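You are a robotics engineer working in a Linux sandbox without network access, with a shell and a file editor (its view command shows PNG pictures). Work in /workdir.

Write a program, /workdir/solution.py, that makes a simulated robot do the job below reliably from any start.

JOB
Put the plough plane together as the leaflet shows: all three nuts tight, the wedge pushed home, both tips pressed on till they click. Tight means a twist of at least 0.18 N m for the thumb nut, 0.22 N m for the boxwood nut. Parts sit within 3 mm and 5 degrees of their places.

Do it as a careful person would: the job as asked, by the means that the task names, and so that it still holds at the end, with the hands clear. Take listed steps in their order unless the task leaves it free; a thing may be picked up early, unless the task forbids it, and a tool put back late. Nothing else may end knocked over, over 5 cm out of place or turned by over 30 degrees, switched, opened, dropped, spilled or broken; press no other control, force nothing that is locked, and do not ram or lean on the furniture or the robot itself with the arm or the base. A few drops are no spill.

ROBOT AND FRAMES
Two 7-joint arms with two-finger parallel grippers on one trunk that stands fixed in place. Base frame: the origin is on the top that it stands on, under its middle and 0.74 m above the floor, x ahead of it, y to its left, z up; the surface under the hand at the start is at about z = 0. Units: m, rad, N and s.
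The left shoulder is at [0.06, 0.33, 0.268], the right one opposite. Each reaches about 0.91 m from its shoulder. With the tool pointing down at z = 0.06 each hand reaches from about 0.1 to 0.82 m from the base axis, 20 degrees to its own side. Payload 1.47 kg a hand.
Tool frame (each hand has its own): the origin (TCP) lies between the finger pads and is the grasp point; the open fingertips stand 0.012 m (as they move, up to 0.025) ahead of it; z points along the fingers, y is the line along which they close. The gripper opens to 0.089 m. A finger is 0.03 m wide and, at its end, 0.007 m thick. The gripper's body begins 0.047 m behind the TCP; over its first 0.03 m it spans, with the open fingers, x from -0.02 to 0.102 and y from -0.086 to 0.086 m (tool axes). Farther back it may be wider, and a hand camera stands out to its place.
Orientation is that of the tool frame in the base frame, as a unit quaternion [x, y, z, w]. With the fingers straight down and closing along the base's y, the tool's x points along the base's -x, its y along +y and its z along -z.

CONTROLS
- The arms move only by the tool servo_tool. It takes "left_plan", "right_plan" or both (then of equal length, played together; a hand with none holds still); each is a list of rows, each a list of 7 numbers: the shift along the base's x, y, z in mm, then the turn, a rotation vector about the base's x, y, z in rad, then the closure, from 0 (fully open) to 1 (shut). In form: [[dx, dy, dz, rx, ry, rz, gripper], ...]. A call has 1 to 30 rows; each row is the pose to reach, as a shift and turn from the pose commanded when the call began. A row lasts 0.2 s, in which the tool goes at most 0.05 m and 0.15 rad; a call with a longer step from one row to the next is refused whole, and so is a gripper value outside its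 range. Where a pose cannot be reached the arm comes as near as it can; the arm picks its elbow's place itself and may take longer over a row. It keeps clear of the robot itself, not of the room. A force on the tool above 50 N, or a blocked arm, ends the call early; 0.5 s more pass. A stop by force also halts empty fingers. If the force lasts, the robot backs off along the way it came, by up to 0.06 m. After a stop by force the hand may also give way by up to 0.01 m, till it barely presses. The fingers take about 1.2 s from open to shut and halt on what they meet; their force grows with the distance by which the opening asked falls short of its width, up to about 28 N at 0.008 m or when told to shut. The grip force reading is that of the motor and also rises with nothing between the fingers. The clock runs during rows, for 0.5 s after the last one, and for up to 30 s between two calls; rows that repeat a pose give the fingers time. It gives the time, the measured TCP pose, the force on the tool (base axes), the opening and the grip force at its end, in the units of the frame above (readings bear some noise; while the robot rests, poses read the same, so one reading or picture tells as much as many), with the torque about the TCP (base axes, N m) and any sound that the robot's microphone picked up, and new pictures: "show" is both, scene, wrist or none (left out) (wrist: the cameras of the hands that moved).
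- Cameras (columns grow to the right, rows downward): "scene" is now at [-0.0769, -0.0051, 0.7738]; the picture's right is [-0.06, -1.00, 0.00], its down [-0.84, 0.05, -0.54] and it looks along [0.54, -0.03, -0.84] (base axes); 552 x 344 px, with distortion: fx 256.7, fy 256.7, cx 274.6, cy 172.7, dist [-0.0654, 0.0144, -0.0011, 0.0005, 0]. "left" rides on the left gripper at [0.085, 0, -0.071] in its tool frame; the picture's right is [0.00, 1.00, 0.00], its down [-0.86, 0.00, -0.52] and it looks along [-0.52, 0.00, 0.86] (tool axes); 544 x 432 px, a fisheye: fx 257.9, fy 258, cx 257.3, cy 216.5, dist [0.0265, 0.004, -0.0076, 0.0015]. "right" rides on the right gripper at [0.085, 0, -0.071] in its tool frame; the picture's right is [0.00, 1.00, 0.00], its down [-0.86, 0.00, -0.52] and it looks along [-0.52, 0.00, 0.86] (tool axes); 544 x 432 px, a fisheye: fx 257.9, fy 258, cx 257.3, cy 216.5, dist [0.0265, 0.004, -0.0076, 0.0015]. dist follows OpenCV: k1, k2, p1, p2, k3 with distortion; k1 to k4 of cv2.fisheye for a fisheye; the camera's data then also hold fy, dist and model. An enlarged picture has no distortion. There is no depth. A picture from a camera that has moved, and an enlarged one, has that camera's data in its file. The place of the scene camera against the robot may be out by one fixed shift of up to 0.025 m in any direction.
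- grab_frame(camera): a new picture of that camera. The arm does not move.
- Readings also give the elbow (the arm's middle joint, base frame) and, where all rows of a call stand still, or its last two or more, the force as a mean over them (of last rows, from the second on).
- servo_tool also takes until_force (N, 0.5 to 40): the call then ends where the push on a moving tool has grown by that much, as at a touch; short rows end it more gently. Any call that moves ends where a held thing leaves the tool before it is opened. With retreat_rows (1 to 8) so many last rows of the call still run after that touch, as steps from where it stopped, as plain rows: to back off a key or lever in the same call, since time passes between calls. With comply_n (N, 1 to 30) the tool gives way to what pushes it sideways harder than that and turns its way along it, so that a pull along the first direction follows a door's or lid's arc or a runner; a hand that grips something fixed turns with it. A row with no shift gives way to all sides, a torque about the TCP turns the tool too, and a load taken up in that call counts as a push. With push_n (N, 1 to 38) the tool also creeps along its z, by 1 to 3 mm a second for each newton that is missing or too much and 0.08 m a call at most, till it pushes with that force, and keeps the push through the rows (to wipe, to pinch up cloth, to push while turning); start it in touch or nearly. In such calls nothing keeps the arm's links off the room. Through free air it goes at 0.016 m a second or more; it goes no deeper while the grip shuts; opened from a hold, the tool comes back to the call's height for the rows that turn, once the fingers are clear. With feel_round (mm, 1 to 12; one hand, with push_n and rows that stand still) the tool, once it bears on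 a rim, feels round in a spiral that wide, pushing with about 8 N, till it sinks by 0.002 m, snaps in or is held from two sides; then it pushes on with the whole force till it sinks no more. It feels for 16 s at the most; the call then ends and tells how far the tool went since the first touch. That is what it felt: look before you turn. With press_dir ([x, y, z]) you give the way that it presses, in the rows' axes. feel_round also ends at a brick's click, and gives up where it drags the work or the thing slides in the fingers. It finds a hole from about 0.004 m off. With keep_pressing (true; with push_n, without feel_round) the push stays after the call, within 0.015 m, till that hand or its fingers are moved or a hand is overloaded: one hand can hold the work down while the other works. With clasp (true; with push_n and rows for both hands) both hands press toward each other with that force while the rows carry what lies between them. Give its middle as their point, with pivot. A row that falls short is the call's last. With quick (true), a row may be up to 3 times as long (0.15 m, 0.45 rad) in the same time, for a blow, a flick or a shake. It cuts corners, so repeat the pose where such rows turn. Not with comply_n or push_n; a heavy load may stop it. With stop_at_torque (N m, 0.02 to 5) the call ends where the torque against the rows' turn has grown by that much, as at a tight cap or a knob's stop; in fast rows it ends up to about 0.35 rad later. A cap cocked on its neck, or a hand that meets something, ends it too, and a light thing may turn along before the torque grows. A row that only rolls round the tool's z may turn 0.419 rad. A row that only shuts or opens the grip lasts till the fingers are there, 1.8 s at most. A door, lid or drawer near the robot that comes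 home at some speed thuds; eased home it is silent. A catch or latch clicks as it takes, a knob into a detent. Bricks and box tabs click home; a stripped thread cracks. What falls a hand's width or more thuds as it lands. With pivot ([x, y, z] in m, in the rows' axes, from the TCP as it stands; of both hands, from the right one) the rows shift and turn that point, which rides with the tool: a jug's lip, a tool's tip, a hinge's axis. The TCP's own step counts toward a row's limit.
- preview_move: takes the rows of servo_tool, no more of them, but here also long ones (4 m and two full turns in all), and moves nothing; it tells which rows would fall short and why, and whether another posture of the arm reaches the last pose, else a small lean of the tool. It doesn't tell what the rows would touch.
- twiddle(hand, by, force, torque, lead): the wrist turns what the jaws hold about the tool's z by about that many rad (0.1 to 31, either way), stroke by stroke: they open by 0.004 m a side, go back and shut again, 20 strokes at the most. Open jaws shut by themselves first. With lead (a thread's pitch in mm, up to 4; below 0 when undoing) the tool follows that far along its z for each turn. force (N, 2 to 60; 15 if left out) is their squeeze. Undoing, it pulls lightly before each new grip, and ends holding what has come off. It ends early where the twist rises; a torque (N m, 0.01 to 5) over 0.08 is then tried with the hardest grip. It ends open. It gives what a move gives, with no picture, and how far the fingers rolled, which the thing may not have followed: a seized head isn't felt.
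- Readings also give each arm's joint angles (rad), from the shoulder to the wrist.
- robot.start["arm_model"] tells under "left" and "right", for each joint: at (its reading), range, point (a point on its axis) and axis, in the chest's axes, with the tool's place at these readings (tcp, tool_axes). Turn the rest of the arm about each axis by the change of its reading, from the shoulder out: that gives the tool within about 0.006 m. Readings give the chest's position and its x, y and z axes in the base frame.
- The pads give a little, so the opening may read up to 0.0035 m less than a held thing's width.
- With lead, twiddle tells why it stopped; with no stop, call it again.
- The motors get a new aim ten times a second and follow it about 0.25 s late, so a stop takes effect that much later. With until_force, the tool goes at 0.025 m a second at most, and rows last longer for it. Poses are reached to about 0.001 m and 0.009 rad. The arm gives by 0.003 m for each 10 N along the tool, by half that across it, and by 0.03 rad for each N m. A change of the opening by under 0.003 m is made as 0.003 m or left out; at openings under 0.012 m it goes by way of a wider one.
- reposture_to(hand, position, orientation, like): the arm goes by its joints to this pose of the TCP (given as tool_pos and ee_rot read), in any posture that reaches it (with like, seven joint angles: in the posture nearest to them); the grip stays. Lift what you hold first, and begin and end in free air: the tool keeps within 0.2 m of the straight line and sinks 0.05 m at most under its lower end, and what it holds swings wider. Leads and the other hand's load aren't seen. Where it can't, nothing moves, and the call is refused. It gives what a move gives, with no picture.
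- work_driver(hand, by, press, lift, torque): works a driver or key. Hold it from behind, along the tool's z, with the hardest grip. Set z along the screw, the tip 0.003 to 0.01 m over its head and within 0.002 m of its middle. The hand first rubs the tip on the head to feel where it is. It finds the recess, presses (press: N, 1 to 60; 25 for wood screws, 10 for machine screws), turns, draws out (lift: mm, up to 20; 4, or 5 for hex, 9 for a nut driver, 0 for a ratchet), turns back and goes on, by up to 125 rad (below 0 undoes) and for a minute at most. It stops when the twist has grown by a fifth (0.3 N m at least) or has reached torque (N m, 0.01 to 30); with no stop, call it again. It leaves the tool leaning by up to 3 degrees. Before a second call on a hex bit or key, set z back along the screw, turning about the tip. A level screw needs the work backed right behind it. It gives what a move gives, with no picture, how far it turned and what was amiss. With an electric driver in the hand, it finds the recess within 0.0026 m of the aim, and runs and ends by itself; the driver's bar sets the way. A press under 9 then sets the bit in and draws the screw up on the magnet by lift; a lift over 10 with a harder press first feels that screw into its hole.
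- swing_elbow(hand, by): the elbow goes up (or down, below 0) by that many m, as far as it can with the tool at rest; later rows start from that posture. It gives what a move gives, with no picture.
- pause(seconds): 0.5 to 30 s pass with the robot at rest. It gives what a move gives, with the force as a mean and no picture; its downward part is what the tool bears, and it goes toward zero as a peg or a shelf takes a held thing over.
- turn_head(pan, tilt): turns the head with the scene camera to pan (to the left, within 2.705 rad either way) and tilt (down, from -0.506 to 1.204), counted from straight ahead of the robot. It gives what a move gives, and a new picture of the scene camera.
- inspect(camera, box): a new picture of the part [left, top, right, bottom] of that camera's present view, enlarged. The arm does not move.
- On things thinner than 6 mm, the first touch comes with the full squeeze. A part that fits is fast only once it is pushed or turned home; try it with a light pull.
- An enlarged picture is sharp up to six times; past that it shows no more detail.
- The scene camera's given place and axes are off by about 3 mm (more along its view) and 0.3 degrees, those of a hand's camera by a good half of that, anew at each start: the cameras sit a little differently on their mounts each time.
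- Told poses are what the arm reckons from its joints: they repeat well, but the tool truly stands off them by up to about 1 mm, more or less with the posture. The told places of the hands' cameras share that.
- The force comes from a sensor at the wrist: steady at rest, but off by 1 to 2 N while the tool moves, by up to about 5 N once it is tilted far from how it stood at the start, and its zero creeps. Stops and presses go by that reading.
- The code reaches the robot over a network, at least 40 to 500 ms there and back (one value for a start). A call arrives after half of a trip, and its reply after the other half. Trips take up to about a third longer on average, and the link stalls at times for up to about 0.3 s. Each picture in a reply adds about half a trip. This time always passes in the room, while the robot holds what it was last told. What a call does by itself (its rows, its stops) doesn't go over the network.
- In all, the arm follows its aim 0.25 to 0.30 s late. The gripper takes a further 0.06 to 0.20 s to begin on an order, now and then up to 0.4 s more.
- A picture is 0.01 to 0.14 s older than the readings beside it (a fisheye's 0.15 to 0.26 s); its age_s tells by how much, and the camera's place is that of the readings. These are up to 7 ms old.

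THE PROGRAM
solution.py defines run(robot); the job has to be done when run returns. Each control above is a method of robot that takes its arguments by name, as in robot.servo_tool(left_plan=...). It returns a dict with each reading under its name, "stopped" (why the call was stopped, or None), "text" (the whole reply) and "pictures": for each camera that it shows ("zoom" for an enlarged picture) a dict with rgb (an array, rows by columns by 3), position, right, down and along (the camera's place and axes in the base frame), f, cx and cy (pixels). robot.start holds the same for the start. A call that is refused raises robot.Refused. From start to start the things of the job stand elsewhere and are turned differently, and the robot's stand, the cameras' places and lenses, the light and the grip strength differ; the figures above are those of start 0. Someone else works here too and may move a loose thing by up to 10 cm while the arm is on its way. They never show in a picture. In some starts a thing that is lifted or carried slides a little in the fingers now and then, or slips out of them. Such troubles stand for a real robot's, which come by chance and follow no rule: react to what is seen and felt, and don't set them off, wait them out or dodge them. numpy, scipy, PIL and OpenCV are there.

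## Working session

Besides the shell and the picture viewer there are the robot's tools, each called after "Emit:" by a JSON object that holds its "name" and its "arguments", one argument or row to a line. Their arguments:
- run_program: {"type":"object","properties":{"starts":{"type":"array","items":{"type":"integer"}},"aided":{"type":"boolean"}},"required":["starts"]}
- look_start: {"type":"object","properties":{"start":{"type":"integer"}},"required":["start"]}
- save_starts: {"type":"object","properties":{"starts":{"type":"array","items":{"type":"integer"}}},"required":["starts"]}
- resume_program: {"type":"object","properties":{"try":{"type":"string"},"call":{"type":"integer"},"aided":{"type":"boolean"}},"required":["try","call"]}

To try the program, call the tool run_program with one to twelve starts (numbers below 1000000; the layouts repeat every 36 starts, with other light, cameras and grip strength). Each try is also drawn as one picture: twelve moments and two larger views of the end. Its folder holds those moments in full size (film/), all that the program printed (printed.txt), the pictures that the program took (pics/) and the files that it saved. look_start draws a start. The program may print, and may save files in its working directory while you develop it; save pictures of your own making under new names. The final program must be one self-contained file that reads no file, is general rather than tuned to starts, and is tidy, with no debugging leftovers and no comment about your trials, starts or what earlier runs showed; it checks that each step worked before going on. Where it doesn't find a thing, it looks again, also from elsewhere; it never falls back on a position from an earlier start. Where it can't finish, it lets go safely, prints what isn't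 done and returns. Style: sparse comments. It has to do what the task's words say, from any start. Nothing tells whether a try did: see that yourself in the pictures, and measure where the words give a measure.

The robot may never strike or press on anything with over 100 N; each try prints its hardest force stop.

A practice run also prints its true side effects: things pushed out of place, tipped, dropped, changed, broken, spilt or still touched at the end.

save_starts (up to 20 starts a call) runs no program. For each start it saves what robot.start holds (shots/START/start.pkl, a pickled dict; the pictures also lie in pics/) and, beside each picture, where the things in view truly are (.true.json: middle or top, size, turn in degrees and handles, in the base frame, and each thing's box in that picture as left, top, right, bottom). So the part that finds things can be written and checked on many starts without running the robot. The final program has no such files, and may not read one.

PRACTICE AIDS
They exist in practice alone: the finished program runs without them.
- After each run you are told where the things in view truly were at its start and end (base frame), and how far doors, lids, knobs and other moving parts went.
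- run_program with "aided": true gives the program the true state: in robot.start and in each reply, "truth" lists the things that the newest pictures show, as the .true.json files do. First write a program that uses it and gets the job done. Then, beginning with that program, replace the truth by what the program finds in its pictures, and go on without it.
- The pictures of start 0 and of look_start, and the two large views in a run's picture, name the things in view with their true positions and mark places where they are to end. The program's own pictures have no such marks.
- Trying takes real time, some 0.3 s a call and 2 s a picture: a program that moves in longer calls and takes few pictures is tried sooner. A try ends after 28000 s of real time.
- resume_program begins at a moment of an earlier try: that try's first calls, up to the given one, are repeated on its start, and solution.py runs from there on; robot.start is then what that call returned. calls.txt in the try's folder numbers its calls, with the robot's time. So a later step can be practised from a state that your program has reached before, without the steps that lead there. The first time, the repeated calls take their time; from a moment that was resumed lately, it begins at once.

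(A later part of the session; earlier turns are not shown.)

```bash
cd /workdir && cat dev/e_parts.py && cat dev/ed.py && cat build.py
```

```text
# ---------------------------------------------------------------- the parts, measured in mm

WALL = 0.456
ARM_FOOT = vec(0.06, 0.33, 0)
LEAFLET_LEAN = np.radians(30)
ARM_X = 0.060
ARM_TOP = 0.113
COLLAR_SEAT = 0.038
STOCK_SEAT = COLLAR_SEAT + 0.012
STOCK_TOP = STOCK_SEAT + 0.030
TIP_SEAT = 0.105
FENCE_BOXES = [([-.123, -.037, -.02], [.123, .077, .018]), ([-.1, .014, 0], [.1, .059, .030]),
               ([-.076, -.016, 0], [-.044, .016, .038]), ([.044, -.016, 0], [.076, .016, .038])]
RACK_BOXES = [([-.03, -.03, -.02], [.14, .03, .007]), ([.105, -.026, -.02], [.115, .026, .017])]
LEDGES = (0.008, 0.0193, 0.029, STOCK_TOP)
PEGS = [Pose([x, 0, 0.017]) for x in (0, 0.055)]
POST = [(7.95, 38), (7.95, 79.5), (7.6, 80), (7.6, 100), (7.95, 101.1), (5.95, 105.1), (4.45, 105.1), (4.45, 113), (0, 113)]


def fence_shape():
    s = Shape().box(-122.4, 122.4, -36.1, 76.4, 0, 19.3).box(-100, 100, 13.8, 58.2, 19.3, 27.7)
    s.box(-100, 100, 40.3, 58.2, 27.7, 32.3, foot=False)
    for x in (-60, 60):
        s.box(x - 15.8, x + 15.8, -15.6, 15.8, 19.3, 38).lathe(POST, x, faint=(2, 3), n=20)
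    return s.done()


def rack_shape():
    s = Shape().box(-30, 140, -30, 30, 0, 8).box(105, 115, -26, 26, 8, 17)
    for x in (0, 55):
        s.lathe([(7.25, 8), (7.25, 23), (0, 23)], x, n=20)
    return s.done()


def leaflet_shape():
    s, slope = Shape(), vec(0, np.sin(LEAFLET_LEAN), np.cos(LEAFLET_LEAN))
    sheet, border = ([vec(x, 0, 0) + up * slope for x, up in ((-half, low), (half, low), (half, high), (-half, high))]
                     for half, low, high in ((210, 0, 306), (200.5, 7.3, 265)))
    s.face(*sheet)
    return s.mark(sheet, np.cross([1, 0, 0], slope)).mark(border, np.cross([1, 0, 0], slope)).done()


def stock_shape():
    s = Shape().box(-7.5, 7.5, -22, 22, 0, 27)
    s.prism([(-100, 22), (-100, -11), (-89, -22), (-7.5, -22), (-7.5, 22)], 0, 30)
    s.prism([(7.5, 22), (7.5, -22), (89, -22), (100, -11), (100, 22)], 0, 30)
    s.box(-98, -18, 22, 36, 13.5, 16.5).box(2, 98, 22, 36, 13.5, 16.5)
    s.bore(-60, 2, 30, 8.4).bore(60, 2, 30, 8.4).lathe([(3, 27), (3, 39.2), (2.2, 40), (0, 40)], 0, -2, n=16)
    s.mark([(18, -22, 9), (40, -22, 9), (40, -22, 21), (18, -22, 21)], [0, -1, 0])
    return s.prism([(40, -22), (49.5, -32), (51.5, -30), (44, -22)], 10, 20).done()


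def wedge_shape():
    head = [(36.8 + 10.3 * np.cos(a), 10.3 * np.sin(a)) for a in np.radians(np.arange(-150, 151, 30))]
    return Shape().prism([(-47, -4.68), (20.6, -9.1), (20.6, -6.2), *head, (20.6, 6.2), (20.6, 9.1), (-47, 4.68)], 0, 11).done()


def hand_shape(width):
    s, half, tip = Shape(), width / 2 / MM, finger_reach(width) / MM
    for side in (1, -1):
        for x, y0, y1, z0, z1 in ((15.3, -0.3, 7.3, tip - 38, tip + .3), (9.5, 7, 14, tip - 38, tip - 13), (17, 3, 32, -60, tip - 37)):
            s.box(-x, x, *sorted([side * (half + y0), side * (half + y1)]), z0, z1)
    return s.box(-31, 31, -50, 50, -100, -47).done()


def fingertip_shape(width):
    """The lines along which the hand's own camera sees the fingertips end."""
    s, half, tip = Shape().box(0, 1, 0, 1, -90, -89), width / 2 / MM, finger_reach(width) / MM
    s.edges = []
    for side in (1, -1):
        for ends in (((-12, 0, -.3), (12, 0, -.3)), ((-15, 0, 3), (-15, 0, 28)), ((15, 2.5, .3), (15, 6, .3)), ((15, 7.1, 1.5), (15, 7.1, 10))):
            s.edge(*[(x + 0.7, side * (half + y), tip - z - 2.2) for x, y, z in ends], [1, 0, -1], [1, 0, -1])
    return s.done()


def ring(profile, faint=()):
    return Shape().lathe(profile + profile[:1] * (profile[0][0] > 0), faint=faint).done()


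class Kind:
    """A kind of part: its shape, its bulk as boxes or a drum, and its grips.

    A grip is the point between the pads, the way the camera then faces (None: any), the width and the
    height of the fingertips, all in the part's own frame. Rough grips do for moving it aside. Pinches do
    when it has fallen over: a point, the line along which the fingers close, and the width. `blunt` is the
    radius on which a part with a domed top can stand on its head.
    """

    def __init__(self, name, colour, shape, grips, pinches, boxes=(), rough=(), reversible=False, blunt=0.0):
        self.name, self.shape, self.colour, self.reversible = name, shape, colour, reversible
        self.pinches = [(vec(*point) * MM, axis, width * MM) for point, axis, width in pinches]
        self.grips, self.rough = ([(vec(x, y, 0) * MM, yaw, width * MM, low * MM) for x, y, yaw, width, low in rows]
                                  for rows in (grips, rough))
        self.boxes = [(vec(*box[::2]) * MM, vec(*box[1::2]) * MM) for box in boxes]
        self.round = not boxes
        self.height = shape.faces[..., 2].max()
        brim = [blunt * MM * level(a) + self.height * UP for a in ROUND if blunt]
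        midpoints = [] if self.round else shape.edges[:, :2].mean(1)
        self.corners = corners = np.unique(np.vstack([shape.faces.reshape(-1, 3), *midpoints, *brim]), axis=0)
        self.middle = (corners.min(0) + corners.max(0)) / 2
        self.radius = norm((corners - self.middle)[:, :2]).max()

    def distance(self, pose, points):
        if self.round:
            local = pose.inv()(points) - self.middle
            d = np.stack([norm(local[..., :2]) - self.radius, np.abs(local[..., 2]) - self.height / 2], -1)
            return norm(np.maximum(d, 0)) + np.minimum(d.max(-1), 0)
        return np.min([box_distance(points, pose, low, high) for low, high in self.boxes], 0)

    def balls(self):
        if self.round:
            return np.array([[*self.middle, self.radius]])
        out = []
        for low, high in self.boxes:
            size = np.sort(high - low)[1]
            spots = [np.linspace(a + min(size, b - a) / 2, b - min(size, b - a) / 2, int(np.ceil((b - a) / size - 1e-6)))
                     for a, b in zip(low, high)]
            out += [[*p, size / 2] for p in grid(*spots)]
        return np.array(out)

    @cached_property
    def toppled(self):
        """For each of DIRECTIONS that points down at first, the one that does when the part has toppled to rest."""
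        volumes = np.linalg.det(self.shape.faces)
        levers, downs = self.corners - volumes @ self.shape.faces.sum(1) / 4 / volumes.sum(), DIRECTIONS
        for step in np.geomspace(0.03, 0.002, 600):
            lowest = levers[np.argmax(downs @ levers.T, 1)]
            downs = unit(downs + step * unit(np.cross(downs, np.cross(downs, lowest))))
        downs = np.c_[norm(downs[:, :2]), np.zeros(len(downs)), downs[:, 2]] if self.round else downs
        return np.where(self.reversible & (downs[:, 2:] > 0.99), -UP, downs)

    def upset(self, downs):
        """How far from upright the part will lie, on average, if it is let go with these directions down."""
        weights = np.exp((downs @ DIRECTIONS.T - 1) / 0.015)
        return weights @ np.arccos(np.clip(-self.toppled[:, 2], -1, 1)) / weights.sum(-1)

    def spins(self, pose):
        """Whether a turn about the vertical shows on the part in this pose."""
        return not self.round or pose.tilt > 0.1

    def laid(self, m):
        """The part with these axes, on the table at the origin."""
        return Pose(-(m @ self.middle) * [1, 1, 0] - UP * (self.corners @ m[2]).min(), m)

    @cached_property
    def falls(self):
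        """The poses other than upright in which the part can come to rest."""
        downs, out = self.toppled[self.toppled[:, 2] > -0.9], []
        while len(downs):
            group = max(downs @ downs.T > 0.995, key=sum)
            if group.sum() > 0.015 * len(DIRECTIONS):
                out.append(self.laid(Rotation.align_vectors([-UP], [downs[group].mean(0)])[0].as_matrix()))
            downs = downs[~group]
        return out


def round_pinches(height, width, length):
    return [((0, 0, height), level(a), width) for a in ROUND[:12]] + [((0, 0, length / 2), UP, length)]


DIRECTIONS = np.array([np.sqrt(1 - z * z) * level(2.4 * i) + z * UP for i, z in enumerate(np.linspace(-0.999, 0.999, 1000))])
X, Y, Z = np.eye(3)
QUARTER = np.pi / 2
COLLAR = Kind("spacer collar", "red", ring([(8.3, 0), (18.6, 0), (18.6, 11.3), (18.0, 12), (8.3, 12)]),
              [(0, 0, None, 37.2, 4.5)], round_pinches(6, 37.2, 12), reversible=True)
STOCK = Kind("stock", "red", stock_shape(), [(0, 0, 0, 44, 19), (0, 0, np.pi, 44, 19)],
             [((0, 0, 3), Y, 44), ((0, 0, 26), Y, 44), ((0, 14, 15), Z, 30), ((0, -14, 15), Z, 30)],
             [(-100, 100, -22, 22, 0, 30), (-98, 98, 22, 36, 13, 17), (38, 52, -32, -22, 10, 20), (-3, 3, -5, 1, 30, 40)],
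             [(0, -2, None, 6, 31.5)])
STOP = Kind("depth stop", "brass", Shape().box(-6.8, 6.8, -17.7, 26, 0, 5.7).box(-21.7, 21.7, 26, 30.6, 0, 18).bore(0, 0, 5.7, 3.75).done(),
            [(0, 28.3, -QUARTER, 43.4, 5.5), (0, 28.3, 0, 4.6, 8), (0, 28.3, np.pi, 4.6, 8), (0, 28.3, QUARTER, 43.4, 5.5)],
            [((0, 28.3, z), X, 43.4) for z in (4, 13)] + [((x, 28.3, 12), Y, 4.6) for x in (-14, 0, 14)]
            + [((0, y, 2.85), axis, width) for y in (-10, 8) for axis, width in ((X, 13.6), (Z, 5.7))],
            [(-7, 7, -18, 26, 0, 6), (-22, 22, 26, 31, 0, 18)],
            [(0, 28.3, side + turn, width, 12.5) for side in (0, np.pi) for turn, width in ((0, 4.6), (QUARTER, 43.4))]
            + [(0, y, side, 13.6, 1.5) for y in (6, -8) for side in (QUARTER, -QUARTER)])
THUMB = Kind("thumb nut", "brass", ring([(3.3, 0), (7, 0), (7, 5), (12.95, 5), (12.95, 15), (3.3, 15)]),
             [(0, 0, None, 25.8, 6)], round_pinches(10, 25.8, 15))
WASHER = Kind("brass washer", "brass", ring([(8.5, 0), (17.85, 0), (17.85, 4), (8.5, 4)]),
              [(0, 0, None, 35.6, -3)], round_pinches(2, 35.6, 4), reversible=True)
NUT = Kind("boxwood nut", "yellow", ring([(8.26, 0), (19.6, 0), (19.6, 2.5), (18.8, 4), (19.8, 10), (18.5, 14), (12, 16), (8.26, 16)], (4, 6)),
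           [(0, 0, None, 39.4, 3)], round_pinches(8, 39.4, 16))
WEDGE = Kind("wedge", "dark", wedge_shape(), [(28, 0, np.pi, 20.6, 1.5), (28, 0, 0, 20.6, 1.5)], [((x, 0, 5.5), Z, 11) for x in (10, 37, -25)],
             [(-47, -10, -7, 7, 0, 11), (-10, 47, -10, 10, 0, 11)],
             [(x, 0, side + skew, width + 36 * abs(skew), 1.5) for skew in (0, .45, -.45) for x, width in ((0, 16), (-30, 12)) for side in (0, np.pi)],
             reversible=True)
TIP = Kind("arm tip", "white", ring([(0, 8), (4.75, 8), (4.75, 0), (7, 0), (7.85, .85), (7.85, 11.05), (6.1, 15.15), (0, 18)], (1, 4, 5)),
           [(0, 0, None, 15.4, 3)], round_pinches(7, 15.4, 18), rough=[(0, 0, None, 15.4, 7)], blunt=7)
FENCE, RACK, LEAFLET = fence_shape(), rack_shape(), leaflet_shape()
BARE_POST = Shape().lathe(POST, faint=(2, 3)).done()
POST_IN_STOCK = Shape().lathe(POST[2:], faint=(0, 1)).bore(0, 0, 80, 8.4).done()
STUD = Shape().lathe([(3, 0), (3, 6.5), (2.2, 7.3), (0, 7.3)], n=16).done()
MAST = Shape().lathe([(53, 0), (53, 46), (0, 46)], n=12).box(-125, 75, -26, 26, 81, 104).done()


class Part:
    def __init__(self, kind, pose):
        self.kind, self.pose = kind, pose
        self.held = self.moved = self.fitted = self.confirmed = False
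        self.balks = Counter()

    def distance(self, points):
        return self.kind.distance(self.pose, points)

    @property
    def fallen(self):
        return bool(self.pose.m[2, 2] < 0.8)

    @property
    def middle(self):
        return self.pose(self.kind.middle)

    @property
    def corners(self):
        return self.pose(self.kind.corners)
def sub(f,a,b,n=1):
    f='/workdir/dev/'+f+'.py'; s=open(f).read(); assert s.count(a)>=1,(f,a); assert n==0 or s.count(a)==n,(f,a,s.count(a)); open(f,'w').write(s.replace(a,b))
def func(f,name,new):
    """replace a def (method or function) by name"""
    import re
    f='/workdir/dev/'+f+'.py'; s=open(f).read()
    m=list(re.finditer(r'^( *)def '+name+r'\(',s,re.M)); assert len(m)==1,(name,len(m)); m=m[0]; ind=len(m.group(1))
    rest=s[m.end():]; e=re.search(r'\n+(?= {0,%d}[^ \n])'%ind,rest); end=m.end()+(e.start() if e else len(rest.rstrip('\n')))
    open(f,'w').write(s[:m.start()]+new.strip('\n')+s[end:])
"""python3 build.py [final] [resume=path] [stop=i]"""
import sys,os,re
a=dict(x.split('=') if '=' in x else (x,1) for x in sys.argv[1:])
P=[p for p in('a_geom','b_arm','d_shape','e_parts','c_rig','f_find','g_plan','h_job') if os.path.exists(f'dev/{p}.py')]
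src=''.join(open(f'dev/{p}.py').read() for p in P)
if 'final' in a:
    src=''.join(l for l in src.splitlines(True) if '#DBG' not in l)
else:
    src+=f"\nRESUME={os.path.abspath(a['resume']) if 'resume' in a else None!r}\nSTOP_AT={a.get('stop')}\nONLY=[{a.get('only','')}]\n"+open('dev/dbg.py').read()+open('dev/truth.py').read()
    if 'resume' in a:
        import pickle; print('resume at call',pickle.load(open(a['resume'],'rb'))['n'])
    if 'extra' in a: src+=open(a['extra']).read()
compile(src,'solution.py','exec'); open('solution.py','w').write(src)
```

```bash
cd /workdir && sed -n 275,555p dev/h_job.py
```

```text
        lie, margin, slack = (grasp.lie, 0.05, WIDE) if grasp.lie else (Pose(), 0.028, SLACK)
        rest = lie if kind.upset(-lie.m[2]) > 0.5 else Pose()
        lie = lie.shifted(UP * max(0, -underside(lie * grasp.tool, grasp.width + slack)))
        tool = lie * grasp.tool
        origin = rig.pose(h) * tool.inv()

        def aside(pose):
            return pose.shifted(-0.045 * bool(grasp.lie) * pose.m[:, 2] * [1, 1, 0])

        spots = room.fence(grid(np.arange(-.36, .37, .03), np.arange(-.24, .2, .03), [0]))
        spots = spots[np.argsort(0.5 * norm(spots - origin.p) + np.abs(norm(spots - rig.arms[self.free_hand].shoulder) - 0.56))]
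        found, outline = [], lie(kind.corners[::len(kind.corners) // 40 + 1])
        for spot in spots:
            places = [flat(spot, origin.yaw + turn) for turn in (0, .5, -.5, 1, -1, 1.5, -1.5, 2.2, -2.2, 3)]
            points = np.array([x(outline) for x in places])
            free = (room.near_things(points, table=False).min(1) > margin) & (room.far_things(points).min(1) > margin + 0.022)
            places = [x for x, ok in zip(places, free) if ok]
            if not places or any(norm(spot - x.p) < 0.05 for _, x in found):
                continue
            costs = rate(rig, h, [x * tool for x in places], grasp.width + slack) + 0.03 * np.arange(len(places))
            found += [(0.4 * costs[i] + worth(Part(kind, places[i] * rest)), places[i]) for i in np.argsort(costs)[:2] if costs[i] < np.inf]
            if len(found) > 15 or any(cost < 0.8 for cost, _ in found):
                break
        places = [x for _, x in sorted(found, key=lambda pair: pair[0])]
        while places:
            goals = [x * tool for x in places]
            place = places.pop(self.go(h, [(x.shifted(0.025 * UP), [x, aside(x), backed(aside(x))]) for x in goals]))
            goal = place * tool
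            rig.move(h, goal.shifted(-0.001 * UP), 0.004, until_force=4)
            if (rig.pose(h).p - goal.p)[2] < 0.008:
                part = self.let_go(slack)
                part.pose = place * rest
                if grasp.lie:
                    rig.move(h, aside(rig.pose(h)), 0.008)
                rig.move(h, backed(rig.pose(h)))
                if grasp.lie:
                    room.forget(part)
                    self.search(place.p, kind)
                return
        raise Failed(f"there is no free spot for the {kind.name}")


# ---------------------------------------------------------------- the job

class Seat:
    """Where a part belongs in the fence's frame, from where it gets there, and how it is begun and finished."""

    def __init__(self, kind, place, depth, begin, finish, yaw=0.0, way=UP):
        self.kind, self.pose, self.depth, self.way = kind, flat(place, yaw), depth, way
        self.begin, self.finish = begin, finish
        self.on_stock = kind in (STOP, THUMB, WEDGE)
        self.part = self.place = self.sweep = self.hub = None
        self.tries = self.starts = 0


class Thread:
    """How far a nut runs, its pitch, and the twists at which it is snug, just tight enough and well tight."""

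    def __init__(self, run, pitch, snug, least, tight):
        self.run, self.pitch, self.snug, self.least, self.tight = run, pitch, snug, least, tight


THREADS = {THUMB: Thread(0.0062, 0.001, 0.08, 0.19, 0.25), NUT: Thread(0.0102, 0.0018, 0.1, 0.24, 0.3)}
SWEEPS = np.radians([300, 240, 210, 180, 120])
NUDGES = vec([0, 0], [1, 0], [-1, 0], [0, 1], [0, -1], [2, 0], [-2, 0], [3, 0], [-3, 0])
WEDGE_YAW = np.radians(-49.6)


class Job(Carrier):
    def __init__(self, robot):
        super().__init__(robot)
        slide, screw = (self.slide_on, self.tamp), (self.start_nut, self.tighten)

        def on_arms(kind, z, steps):
            return [Seat(kind, [x, 0, z], ARM_TOP - z, *steps) for x in (-ARM_X, ARM_X)]

        self.stock = Seat(STOCK, [0, -0.002, STOCK_SEAT], ARM_TOP - STOCK_SEAT, *slide)
        self.seats = [*on_arms(COLLAR, COLLAR_SEAT, slide), self.stock,
                      Seat(STOP, [0, -0.004, STOCK_TOP - 0.003], 0.013, *slide),
                      Seat(THUMB, [0, -0.004, STOCK_TOP + 0.0027], 0.0073, *screw),
                      *on_arms(WASHER, STOCK_TOP, slide), *on_arms(NUT, STOCK_TOP + 0.004, screw),
                      Seat(WEDGE, [0.0259, -0.0221, STOCK_SEAT + 0.0095], 0.057, self.enter_wedge, self.drive_wedge, WEDGE_YAW, level(WEDGE_YAW)),
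                      *on_arms(TIP, TIP_SEAT, (self.set_tip, self.press_tip))]

    # ------------------------------------------------------------ choosing

    def seatings(self, grasp, seat):
        """The tool's poses with the part on its seat, best first: each with its cost and the turn that a nut gets from there."""
        fence, h = self.room.fence, grasp.hand
        poses = [fence * seat.pose * flat([0, 0, 0], yaw) * grasp.tool for yaw in (ROUND if seat.kind.round else [0])]
        costs = rate(self.rig, h, [x.shifted(fence.m @ seat.way * 0.014) for x in poses], grasp.width + SLACK)
        out = [(cost, x, 0.0) for cost, x in zip(costs, poses)]
        if seat.kind in THREADS:
            bearing = heading(poses[0].p - self.rig.arms[h].shoulder)
            out = []
            for (i, x), sweep in ((a, b) for a in enumerate(poses) for b in SWEEPS):
                ends = heading(x.m[:, 0]) - vec(0, sweep)
                clear_of_shoe = seat.kind is not THUMB or np.abs(np.cos(ends - fence.yaw)).max() < 0.53
                if clear_of_shoe and abs(wrap(ends.mean() - bearing)) + sweep / 2 < 2.9:
                    out.append((costs[i - int(sweep / 2 / ROUND[1])] + 0.1 * (SWEEPS[0] - sweep), x, sweep))
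        return sorted((option for option in out if option[0] < np.inf), key=lambda option: option[0])

    def direct_grasps(self, part, seat):
        """Grasps from which the part can go straight to its seat, with their costs."""
        stances = STANCES[:1] if seat.kind in THREADS else [s for s in STANCES if abs(s[0]) <= 0.3]
        out, known = [], {}
        for cost, g in [] if part.fallen else grasps(self.rig, part, part.kind.grips, stances)[:40]:
            key = g.hand, g.stance
            if key not in known:
                known[key] = min([option[0] for option in self.seatings(g, seat)], default=np.inf)
            out.append((cost + known[key] + 0.15 * (g.hand != self.hand), g))
        return [pair for pair in sorted(out, key=lambda pair: pair[0]) if pair[0] < 2.5]

    def shuffled(self, options, seat):
        """The grasps in the order of their costs, less strictly so after each failure."""
        return [g for _, g in sorted(options, key=lambda pair: pair[0] + 0.3 * seat.tries * self.chance.random())]

    def shelve(self, kind):
        """Put the carried part where it can well be taken for its seat."""
        seat = next(s for s in self.seats if s.kind is kind and s.part is None)

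        def worth(part):
            return min([cost for cost, _ in (pinches(self.rig, part) if part.fallen else self.direct_grasps(part, seat))], default=9)

        try:
            self.put_down(worth)
        except Awkward:
            if self.rig.pose(self.hand)(self.grasp.tool.inv().p)[2] < 0.02:
                self.abandon()
            raise

    def any_grasps(self, part):
        """Grasps that do for moving a part that lies awkwardly, or in the way, to a better spot."""
        return pinches(self.rig, part) if part.fallen else grasps(self.rig, part, part.kind.grips + part.kind.rough, STANCES)

    def pick(self, seat):
        """Get a part for this seat into a hand, or at least nearer to that."""
        room, kind = self.room, seat.kind
        if not any(p.kind is kind and not p.fitted for p in room.parts):
            self.search(kind=kind)
        loose = [p for p in room.parts if not p.fitted]
        part = min((p for p in loose if p.kind is kind), key=lambda p: norm(p.pose.p - room.fence.p), default=None)
        if part is None:
            raise Hopeless(f"no {kind.name} is to be seen")
        apart = {p: p.distance(part.corners).min() for p in loose if p is not part}
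        neighbours = sorted((p for p in apart if apart[p] < 0.04), key=apart.get)
        leaning = [p for p in neighbours if apart[p] < 0.005 and p.pose.tilt > 0.06 and self.any_grasps(p)]
        direct = self.direct_grasps(part, seat)
        log('== pick', kind.name, part.pose.p, [(round(c, 2), g.hand, g.stance[1:]) for c, g in direct[:2]])  #DBG
        if direct and part.pose.tilt < 0.06 and not leaning:
            return self.take(part, lambda: self.shuffled(self.direct_grasps(part, seat), seat))
        movable = next((p for p in [*leaning, part, *neighbours] if self.any_grasps(p)), None)
        if movable is None:
            self.lose(part, "lies where no hand can get at it")
        self.take(movable, lambda: self.shuffled(self.any_grasps(movable), seat))
        self.shelve(movable.kind)

    # ------------------------------------------------------------ measuring at the seat

    def expected(self, seat):
        return (self.stock.part.pose * self.stock.pose.inv() if seat.on_stock else self.room.fence) * seat.pose

    def locate(self, seat, view):
        """Update where the seat is, from the edges of what the part goes on."""
        room = self.room
        if seat.on_stock:
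            shape, base, others = STOCK.shape, self.stock.pose, room.shapes(self.stock.part)
        elif seat.kind is STOCK:
            shape, base, others = FENCE, Pose(), room.shapes(FENCE)
        else:
            shape, base, others = POST_SHAPE, Pose(seat.pose.p * [1, 1, 0]), room.shapes(FENCE)
        guess = seat.place * seat.pose.inv() * base
        pose, support = fit([view], shape, guess, 0.0035, 0 if shape is POST_SHAPE else 0.012, others=others)
        log('target', (pose.p - guess.p) / MM, np.degrees(wrap(pose.yaw - guess.yaw)), support)  #DBG
        self.drawn = shape, pose, others  #DBG
        _z = fit([view], shape, pose, 0.002, 0 if shape is POST_SHAPE else 0.005, rise=0.002, others=others); log('  z-free', (_z[0].p - pose.p) / MM, _z[1])  #DBG
        if support > 0.35:
            seat.place = pose * base.inv() * seat.pose
        if seat.kind is THUMB:
            pose, support = fit([view], STUD, seat.place, 0.0015, others=others)
            log('  stud', (pose.p - seat.place.p) / MM, support)  #DBG
            seat.place = pose if support > 0.55 else seat.place

    def measure_hold(self, view):
        """Update how the part sits in the fingers."""
        part, tool = self.carried, self.rig.pose(self.hand)
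        kind, spin, margin = part.kind, 0 if part.kind.round else 0.05, 0.2 if part.kind is TIP else 0.04
        expected, pose, support = tool * self.grasp.tool.inv(), None, 0.0
        for slid in (0, 0.003, 0.006, -0.003):
            found, merit = fit([view], kind.shape, expected.shifted(-UP * slid), 0.008 if kind is WEDGE else 0.004, spin,
                               rise=0.002 * (kind is not TIP))
            if pose is None or merit > support + margin:
                pose, support = found, merit
        free, better = fit([view], kind.shape, pose, 0.003, spin / 5, rise=0.003, rock=(0.002, 0.08) if kind is WEDGE else 0.06,
                           axes=rot(UP * heading(tool.m[:, 0])))
        log('held', flat([0, 0, 0], -heading(tool.m[:, 0]))(pose.p - expected.p) / MM, np.degrees(wrap(pose.yaw - expected.yaw)), support,  #DBG
            'free', flat([0, 0, 0], -heading(tool.m[:, 0]))(free.p - pose.p) / MM, np.degrees(tool.m.T @ rotvec(free.m @ pose.m.T)), better)  #DBG
        if better > support + margin + 0.06 or kind is WEDGE:
            pose, support = free, better
        if support < 0.35:
            raise Awkward(f"the {kind.name} has shifted in the fingers")
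        rise, ray = (pose.p - expected.p)[2], pose(kind.middle) - view.pose.p
        if kind.round and -0.002 < rise < 0.003:
            # So small a change of height is more likely the camera's error, which the seat's picture shares.
            pose = pose.shifted(-ray * rise / ray[2])
        part.pose, self.grasp.tool = pose, pose.inv() * tool

    def bring(self, seat):
        """Carry the part in front of its seat, and return the tool's pose for the seat as the camera finds it."""
        rig, room, h, part = self.rig, self.room, self.hand, self.carried
        way = room.fence.m @ seat.way
        options = self.seatings(self.grasp, seat)
        choice = self.go(h, [(x.shifted(way * (seat.depth + 0.024)), [x.turned(-UP * a) for a in np.linspace(0, sweep, 4)])
                             for _, x, sweep in options])
        seat.sweep = options[choice][2]
        part.pose = rig.pose(h) * self.grasp.tool.inv()
        if seat is self.seats[0]:
            pose, support = fit([rig.zoom(h, room.fence.p, 0.3)], FENCE, room.fence, 0.008, 0.02, others=room.shapes(FENCE))
            log('fence', (pose.p - room.fence.p) / MM, np.degrees(wrap(pose.yaw - room.fence.yaw)), support)  #DBG
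            room.fence = pose if support > 0.5 else room.fence
        seat.place = self.expected(seat)
        entry = seat.place.p + way * seat.depth
        view = rig.zoom(h, (entry + part.middle) / 2, min(0.24, 2 * part.kind.radius + 0.055))
        self.measure_hold(view)
        if seat is not self.stock:
            self.locate(seat, view)
        overlay(view, 'bring', [(part.kind.shape, part.pose), self.drawn])  #DBG
        return (flat(seat.place.p, part.pose.yaw) if part.kind.round else seat.place) * self.grasp.tool

    def gap(self, seat):
        """How far the part stands out from its seat."""
        rig, h, part = self.rig, self.hand, seat.part
        facing = heading(rig.pose(h).m[:, 0])
        for turn in (None, 0, 0.9, -0.9):
            if turn is not None:
                spot = (part.middle + (seat.kind is WEDGE) * 0.037 * part.pose.m[:, 0]) * [1, 1, 0] + UP * (ARM_TOP + 0.04)
                legs = rig.plan(h, Pose(spot, pointing(facing + turn)))
                if not legs:
                    continue
                rig.travel(h, Pose(spot, pointing(facing + turn)), legs=legs)
                rig.grip(h, 0.04)
            pose, support = self.sight(seat)
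            if support > 0.42:
                part.pose = pose
                return (pose.p - seat.place.p) @ (self.room.fence.m @ seat.way)
        seat.part = None
        self.lose(part, "is not on its seat")

    def sight(self, seat):
        """The part's pose on its way in, by a picture from where the hand is, and the support for it."""
        rig, kind, part = self.rig, seat.kind, seat.part
        way = self.room.fence.m @ seat.way
        view = rig.zoom(self.hand, seat.place(kind.middle) + way * 0.012, min(0.26, 2 * kind.radius + 0.06))
        if kind is not TIP:
            self.locate(seat, view)
        across = unit(np.cross(UP, way if kind is WEDGE else seat.place.p - view.pose.p))
        best = None, 0.0
        expected = (part.pose.p - seat.place.p) @ way
        for out in sorted(np.arange(0, seat.depth + 0.004, 0.004), key=lambda d: abs(d - expected)):
            best = max(best, fit([view], kind.shape, seat.place.shifted(way * out), 0.003, 0 if kind.round else 0.03,
                                 others=self.room.shapes(part), axes=np.c_[way, across, np.cross(way, across)]), key=lambda pair: pair[1])
            if best[1] > 0.58:
                break
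        log('gap', kind.name, best[0] and seat.place.inv()(best[0].p) / MM, best[1], best[0] and truth_note(rig, kind, best[0]), truth_note(rig, STOCK, seat.place * seat.pose.inv() * self.stock.pose) * seat.on_stock)  #DBG
        overlay(view, 'gap', [(kind.shape, best[0] or seat.place, self.room.shapes(part)), self.drawn])  #DBG
        return best

    # ------------------------------------------------------------ putting it on

    def nudge(self, seat, index, size):
        """One of a round of small offsets across the way in, first along the direction that the camera judges worst."""
        way = self.room.fence.m @ seat.way
        first = UP if seat.kind is WEDGE else level(heading(self.rig.pose(self.hand).m[:, 0]))
        return size * NUDGES[index % len(NUDGES)] @ [-first, np.cross(way, first)]

    def feel_in(self, seat, goal, inside, force, size):
        """Get the part started by light touches; returns the goal as corrected by them."""
        rig, h, way = self.rig, self.hand, self.room.fence.m @ seat.way
        rim = -np.inf
        for index in range(len(NUDGES)):
            aim = goal.shifted(self.nudge(seat, index, size))
```

```bash
cd /workdir && cat dev/c_rig.py
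```

```text
class Room:
    """What stands on and round the table."""

    def __init__(self):
        self.fence = self.rack = self.leaflet = None
        self.parts, self.lost = [], []

    def shapes(self, *skip):
        fixed = [(FENCE, self.fence), (RACK, self.rack), (LEAFLET, self.leaflet), (MAST, Pose())]
        return [(shape, pose) for shape, pose in fixed if pose is not None and shape not in skip] + [
            (part.kind.shape, part.pose) for part in self.parts if part not in skip]

    def mislaid(self, kind):
        """Whether a part of this kind has gone astray, and so may have fallen over."""
        return any(part.kind is kind for part in self.lost)

    def forget(self, part):
        self.parts.remove(part)
        self.lost.append(part)

    def far_things(self, points):
        """Distance to the head's mast, the walls and the leaflet, whose foot the fingers may come closer to."""
        mast = [drum_distance(points, np.zeros(3), .053, .05), drum_distance(points, np.zeros(3), .046, .09),
                box_distance(points, Pose(), [-.13, -.027, .08], [.076, .027, .105])]
        d = [np.min(mast, 0) + 0.006, rod_distance(points, [0, 0, .1], [-.17, 0, .75], .025), points[..., 0] + 0.28]
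        if self.fence is not None:
            d.append(WALL - self.fence.inv()(points)[..., 1])
        if self.leaflet is not None:
            x, y, z = np.moveaxis(self.leaflet.inv()(points), -1, 0)
            slope = -y * np.cos(LEAFLET_LEAN) + z * np.sin(LEAFLET_LEAN)
            face = np.stack([np.abs(x) - .22, slope + np.interp(z, [.01, .07], [.012, -.001]), z - .267], -1)
            d.append(norm(np.maximum(face, 0)) + np.minimum(face.max(-1), 0))
        return np.min(d, 0)

    def near_things(self, points, skip=None, table=True):
        """Distance to the table, the jig, the rack and the parts."""
        d = [points[..., 2] + (0 if table else 1)]
        if self.fence is not None:
            d += [box_distance(points, self.fence, low, high) for low, high in FENCE_BOXES]
            d += [drum_distance(points, self.fence([x, 0, 0]), .008, ARM_TOP) for x in (-ARM_X, ARM_X)]
        if self.rack is not None:
            d += [box_distance(points, self.rack, low, high) for low, high in RACK_BOXES]
            d += [drum_distance(points, self.rack(peg.p * [1, 1, 0]), .0073, .023) for peg in PEGS]
        d += [part.distance(points) for part in self.parts if part is not skip and not part.held]
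        return np.min(d, 0)


GIVE = 0.00035
SWERVES = grid([0, -0.015, 0.015], [0, -0.015, 0.015], [0, -0.13, 0.13])


class Rig:
    """The robot, with moves that are checked against the room before they are made."""

    def __init__(self, robot):
        self.robot = robot
        self.state = dict(robot.start)
        chest = np.array(self.state["chest position"])
        self.arms = {h: Arm(self.state["arm_model"][h], chest, side) for h, side in zip(HANDS, (1, -1))}
        self.room = Room()
        self.aim = {h: self.reading(h) for h in HANDS}
        self.closure = {h: 0.0 for h in HANDS}
        self.load = {h: np.zeros((0, 4)) for h in HANDS}
        self.lens = {name: View(picture) for name, picture in self.state["pictures"].items()}
        self.lens_error = {name: np.zeros(3) for name in self.lens}
        self.least_width = {h: -1.0 for h in HANDS}
        self.clicked, self.refused = False, []
        self.resting = {h: (arm.centres[:4], arm.radii[:4]) for h, arm in self.arms.items()}

    def call(self, name, **arguments):
        try:
            reply = getattr(self.robot, name)(**arguments)
        except self.robot.Refused as refusal:
            raise Failed(f"{name} was refused: {refusal}")
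        if "left_tool_pos" in reply:
            self.state = dict(reply)
        self.clicked |= "heard: snap" in reply["text"]
        debug_call(self, name, arguments, reply)  #DBG
        return reply

    def reading(self, h):
        return Pose(self.state[h + "_tool_pos"], Rotation.from_quat(self.state[h + "_ee_rot"]).as_matrix())

    def pose(self, h):
        """Where the tool was last sent, which is steadier than its reading."""
        return self.aim[h]

    def joints(self, h):
        return np.array(self.state[h + "_joint angles"])

    def width(self, h):
        return self.state[h + "_grip_width"]

    def force(self, h):
        return np.array(self.state[h + "_force"])

    def twist(self, h):
        return self.state[h + "_ft_torque"][2]

    def row(self, h, pose, width=None):
        if width is not None:
            self.closure[h] = float(np.clip(1 - width / OPEN, 0, 1))
        here = self.pose(h)
        return [*map(float, (pose.p - here.p) / MM), *map(float, rotvec(pose.m @ here.m.T)), self.closure[h]]

    def servo(self, h, rows, **options):
        here = self.pose(h)
        reply = self.call("servo_tool", **{h + "_plan": rows}, **options)
        way, reading = [here] + [here.turned(row[3:6]).shifted(np.array(row[:3]) * MM) for row in rows], self.reading(h)
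        self.aim[h] = reading if reply["stopped"] else way[-1]
        if "on the row" in str(reply["stopped"]):
            self.aim[h] = min((x for a, b in zip(way, way[1:]) for x in steps(a, b, 0.0002)), key=lambda x: norm(x.p - reading.p))
        off, angle = self.aim[h].gap(reading)
        if off > 0.015 or angle > 0.05:
            self.aim[h] = reading
        self.check_hold(h)
        return reply

    def reckon(self, h):
        """Work out where the tool was last sent, from where it is and how hard it is pushed."""
        self.aim[h] = self.reading(h).shifted(-GIVE * self.force(h))

    def feel_round(self, h):
        """Bear down lightly in a spiral till the load sinks, and ease off where it got to."""
        if not self.servo(h, [self.row(h, self.pose(h))] * 3, push_n=5, feel_round=3)["stopped"]:
            self.reckon(h)
            self.move(h, self.reading(h))

    def check_hold(self, h):
        if self.width(h) < self.least_width[h]:
            raise Failed("the part slipped out of the fingers")

    def follow(self, h, poses, **options):
        while poses:
            here = self.pose(h)
            count = next((i for i, x in enumerate(poses[:30]) if here.gap(x)[1] > 2.8), 30)
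            lead = steps(here, poses[0], 0.048, 0.145)
            batch, poses = (lead + poses[1:count])[:30], (lead + poses[1:count])[30:] + poses[count:]
            reply = self.servo(h, [self.row(h, x) for x in batch], **options)
            if reply["stopped"]:
                break
        return reply

    def move(self, h, goal, step=0.04, rest=0, **options):
        return self.follow(h, steps(self.pose(h), goal, step) + [goal] * rest, **options)

    def shift(self, h, by, **options):
        return self.move(h, self.pose(h).shifted(by), **options)

    def grip(self, h, width):
        return self.servo(h, [self.row(h, self.pose(h), width)])

    def view(self, h, picture):
        """A hand camera's picture; its place also tells the tool's place better than the plain reading does."""
        view, tool = View(picture), self.reading(h)
        tool = self.aim[h] = tool.shifted(view.pose.p - tool(CAMERA.p))
        view.pose = view.pose.shifted(tool.m @ self.lens_error[h])
        view.blockers = [(hand_shape(self.width(h)), tool)]
        return view

    def zoom(self, camera, point, size):
        """An enlarged picture that takes in `size` round a point."""
        lens = self.lens[camera]
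        lens.pose = self.pose(camera) * CAMERA if camera in HANDS else lens.told.shifted(self.lens_error[camera])
        frame = vec(*lens.rgb.shape[1::-1])
        half = np.minimum(size / 2 / lens.pixel(point), frame / 2)
        middle = np.clip(lens.project(point), half, frame - half)
        picture = self.call("inspect", camera=camera, box=[int(x) for x in (*(middle - half), *(middle + half))])["pictures"]["zoom"]
        debug_picture(self, camera, picture)  #DBG
        if camera in HANDS:
            return self.view(camera, picture)
        view = View(picture)
        view.pose = view.pose.shifted(self.lens_error[camera])
        return view

    def turn_head(self, pan, tilt):
        self.lens["scene"] = View(self.call("turn_head", pan=pan, tilt=tilt)["pictures"]["scene"])

    def balls(self, hands=HANDS):
        """The arms and the sockets behind their feet, as far as they may hide something."""
        sockets = [[*self.arms[h].shoulder[:2] - [0.08, 0], 0.05, 0.07] for h in HANDS]
        return np.vstack([sockets, *(np.c_[self.body(h)] for h in hands)])

    def hand_points(self, h, p, m, width=None, laden=True):
        balls = hand_balls(self.width(h) if width is None else width)
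        balls = np.vstack([balls, self.load[h]]) if laden else balls
        return np.einsum("nab,kb->nka", m, balls[:, :3]) + p[:, None], balls[:, 3]

    def body(self, h):
        here = self.pose(h)
        points, radii = self.hand_points(h, *stacked([here]))
        return np.vstack([self.arms[h].balls(self.joints(h))[0], points[0]]), np.r_[self.arms[h].radii, radii]

    def clearance(self, h, q, width=None, other=True):
        """Least room to spare for each posture, leaving out the small things that the fingers work among.

        The other arm counts as it stands or, without `other`, as it will when it is parked.
        """
        arm = self.arms[h]
        links = arm.balls(q)
        hand, radii = self.hand_points(h, *arm.forward(q), width)
        points, radii = np.concatenate([links[:, 4:], hand], 1), np.r_[arm.radii[4:], radii]
        room = [(self.room.far_things(points) - radii).min(1),
                (self.room.near_things(links[:, 7:]) - arm.radii[7:]).min(1)]
        outer = 12
        own = norm(points[:, outer:, None] - links[:, None, :7]) - radii[outer:, None] - arm.radii[:7]
        room.append(own.min((1, 2)))
        centres, sizes = self.body(opposite(h)) if other else self.resting[opposite(h)]
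        big = sizes > 0.007
        room.append((norm(points[:, :, None] - centres[big]) - radii[:, None] - sizes[big]).min((1, 2)) - 0.01)
        return np.min(room, 0)

    def way_clearance(self, h, p, m):
        points, radii = self.hand_points(h, p, m)
        return (self.room.near_things(points) - radii).min(1)

    def hand_clearance(self, h, p, m, width, skip=None):
        """Room to spare between the bare hand and what stands on the table, which itself may be grazed."""
        points, radii = self.hand_points(h, p, m, width, False)
        spare = (self.room.near_things(points, skip, False) - radii).min(1)
        return np.where((points[..., 2] - radii).min(1) > -0.0015, spare, -1.0)

    def trace(self, h, q, poses, strict=True):
        """The postures that the servo would pass through; None if it would fall short or, if strict, near a joint's limit."""
        arm, out = self.arms[h], []
        for x in poses:
            new, miss = arm.solve(q, x.p, x.m[None], steps=12)
            cramped = arm.leeway(new) < min(0, 1.2 * arm.leeway(q))
            if miss[0] > 1e-3 or strict and cramped or np.abs(new - q).max() > 0.6:
                return None
            q = new
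            out.append(new[0])
        return np.array(out)

    def safe(self, h, q, margin=0.012):
        if q is None:
            return False
        now = self.clearance(h, self.joints(h))[0]
        return self.clearance(h, q).min() >= min(margin, now - 0.006)

    def climb(self, h, pose, q):
        """For each of some heights, the steps that get hand and load there; they swerve where the arm is cramped."""
        arm, path, out = self.arms[h], [], {}
        points, radii = self.hand_points(h, *stacked([pose]))
        bottom = (points[0, :, 2] - radii).min()
        for height in (.05, .14, .22, .3):
            while bottom < height - 0.005:
                for swerves in (SWERVES[:1], SWERVES):
                    options = [pose.shifted([x, y, 0.02]).turned(UP * turn) for x, y, turn in swerves]
                    postures, miss = arm.solve(np.tile(q, (len(options), 1)), *stacked(options), steps=8)
                    cost = (6 * np.maximum(0, 0.028 - self.clearance(h, postures)) + 0.3 * np.maximum(0, 0.75 - postures[:, 3])
                            + 20 * miss + 2 * np.maximum(0, 0.03 - arm.leeway(postures)) + norm(swerves * [1, 1, 0.1]))
                    if cost[0] < 0.012:
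                        break
                    for share in (0.5, 1):
                        cost[1:] += self.way_clearance(h, *stacked([pose.toward(x, share) for x in options]))[1:] < 0.002
                pose, q, bottom = options[np.argmin(cost)], postures[np.argmin(cost)], bottom + 0.02
                path.append(pose)
            out[height] = list(path) or [pose]
        return out

    def plan(self, h, goal, then=()):
        """Legs that lead clear of everything to the goal, in a posture that also allows the poses in `then`."""
        arm, here, q0 = self.arms[h], self.pose(h), self.joints(h)
        sequel = [x for a, b in zip([goal, *then], then) for x in steps(a, b, 0.03, 0.3)]
        if here.gap(goal)[0] < 0.09 and here.gap(goal)[1] < 0.5 and norm((goal.p - here.p)[:2]) < 0.015:
            path = steps(here, goal)
            if self.safe(h, self.trace(h, q0, path + sequel)):
                return [("servo", path)]
        starts = {}
        for height, rise in self.climb(h, here, q0).items():
            first = self.trace(h, q0, rise, strict=False)
            if self.safe(h, first):
                starts[height] = rise[-1], hastened(here, rise), first[-1]
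        ends = {height: (rise[-1], hastened(rise[-1], rise[-2::-1] + [goal]))
                for height, rise in self.climb(h, goal, arm.postures([goal])[0][0]).items()}
        pairs = sorted(((a, b) for a in starts for b in ends), key=lambda pair: sum(pair) + 0.1 * abs(pair[0] - pair[1]))
        for by_joints in (False, True):
            for a, b in pairs:
                (start, rise, q), (end, fall) = starts[a], ends[b]
                for swivel in (0.0, 0.45, -0.45, 0.9) if by_joints else (0.0,):
                    q1, sound = arm.postures([end], swivel)
                    if not sound[0] or by_joints and any(norm(q1[0] - x) < 0.01 for x in self.refused):
                        continue
                    sweep = np.linspace(q, q1[0], 60)
                    p, m = arm.forward(sweep)
                    t = np.linspace(0, 1, len(p))[:, None]
                    line = start.p + t * (end.p - start.p)
                    if by_joints:
                        if (self.way_clearance(h, p, m).min() > 0.04 and norm(p - line).max() < 0.19 and self.safe(h, sweep, 0.015)
                                and self.safe(h, self.trace(h, q1, fall + sequel))):
                            return [("servo", rise), ("joints", end, q1[0]), ("servo", fall)]
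                        continue
                    for track in (line, p + (1 - t) * (start.p - p[0])):
                        track[:, 2] = np.maximum(track[:, 2], line[:, 2])
                        if self.way_clearance(h, track, m).min() < 0.012:
                            continue
                        path = rise + thinned([Pose(*x) for x in zip(track, m)]) + fall
                        trace = self.trace(h, q0, path + sequel)
                        if self.safe(h, trace) and abs(trace[len(path) - 1, 2]) < 0.9:
                            return [("servo", path)]
        return None

    def reposture(self, h, goal, joints):
        """Go to a pose by the joints; tells whether that went smoothly."""
        try:
            reply = self.call("reposture_to", hand=h, position=goal.p.tolist(), like=joints.tolist(),
                              orientation=Rotation.from_matrix(goal.m).as_quat().tolist())
        except Failed:
            self.refused.append(joints)
            return False
        self.aim[h] = self.reading(h)
        self.check_hold(h)
        return not reply["stopped"]

    def travel(self, h, goal, then=(), legs=None):
        for attempt in range(4):
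            legs = legs if legs and not attempt else self.plan(h, goal, then)
            if legs is None:
                raise Awkward(f"the {h} arm has no clear way")
            for kind, *leg in legs:
                if kind == "joints":
                    if not self.reposture(h, *leg):
                        break
                elif (len(legs) == 1 or self.pose(h).gap(leg[0][-1])[0] > 0.003) and self.follow(h, leg[0])["stopped"]:
                    break
            off, angle = self.reading(h).gap(goal)
            if off < 0.004 and angle < 0.03:
                self.refused = []
                return
            self.reckon(h)
        raise Failed(f"the {h} hand did not arrive")


def opposite(h):
    return HANDS[h == "left"]


def steps(a, b, step=0.045, turn=0.135):
    off, angle = a.gap(b)
    n = int(np.ceil(max(off / step, angle / turn, 1e-6)))
    return [a.toward(b, i / n) for i in range(1, n + 1)]


def hastened(start, poses):
    """The same path, with short steps in one straight line joined in pairs."""
    out = [start]
    for x, after in zip(poses, poses[1:]):
        if max(out[-1].toward(after, 0.5).gap(x)) > 1e-5 or out[-1].gap(after)[0] > 0.045 or out[-1].gap(after)[1] > 0.14:
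            out.append(x)
    return out[1:] + poses[-1:]


def thinned(poses):
    """The same path in even steps that each fit one row."""
    cost = np.cumsum([0] + [max(np.array(a.gap(b)) / (0.044, 0.132)) + 1e-9 for a, b in zip(poses, poses[1:])])
    marks = np.interp(np.linspace(0, cost[-1], int(cost[-1]) + 2)[1:], cost, np.arange(len(poses)))
    return [poses[min(int(t), len(poses) - 2)].toward(poses[min(int(t), len(poses) - 2) + 1], t - min(int(t), len(poses) - 2))
            for t in marks]
```

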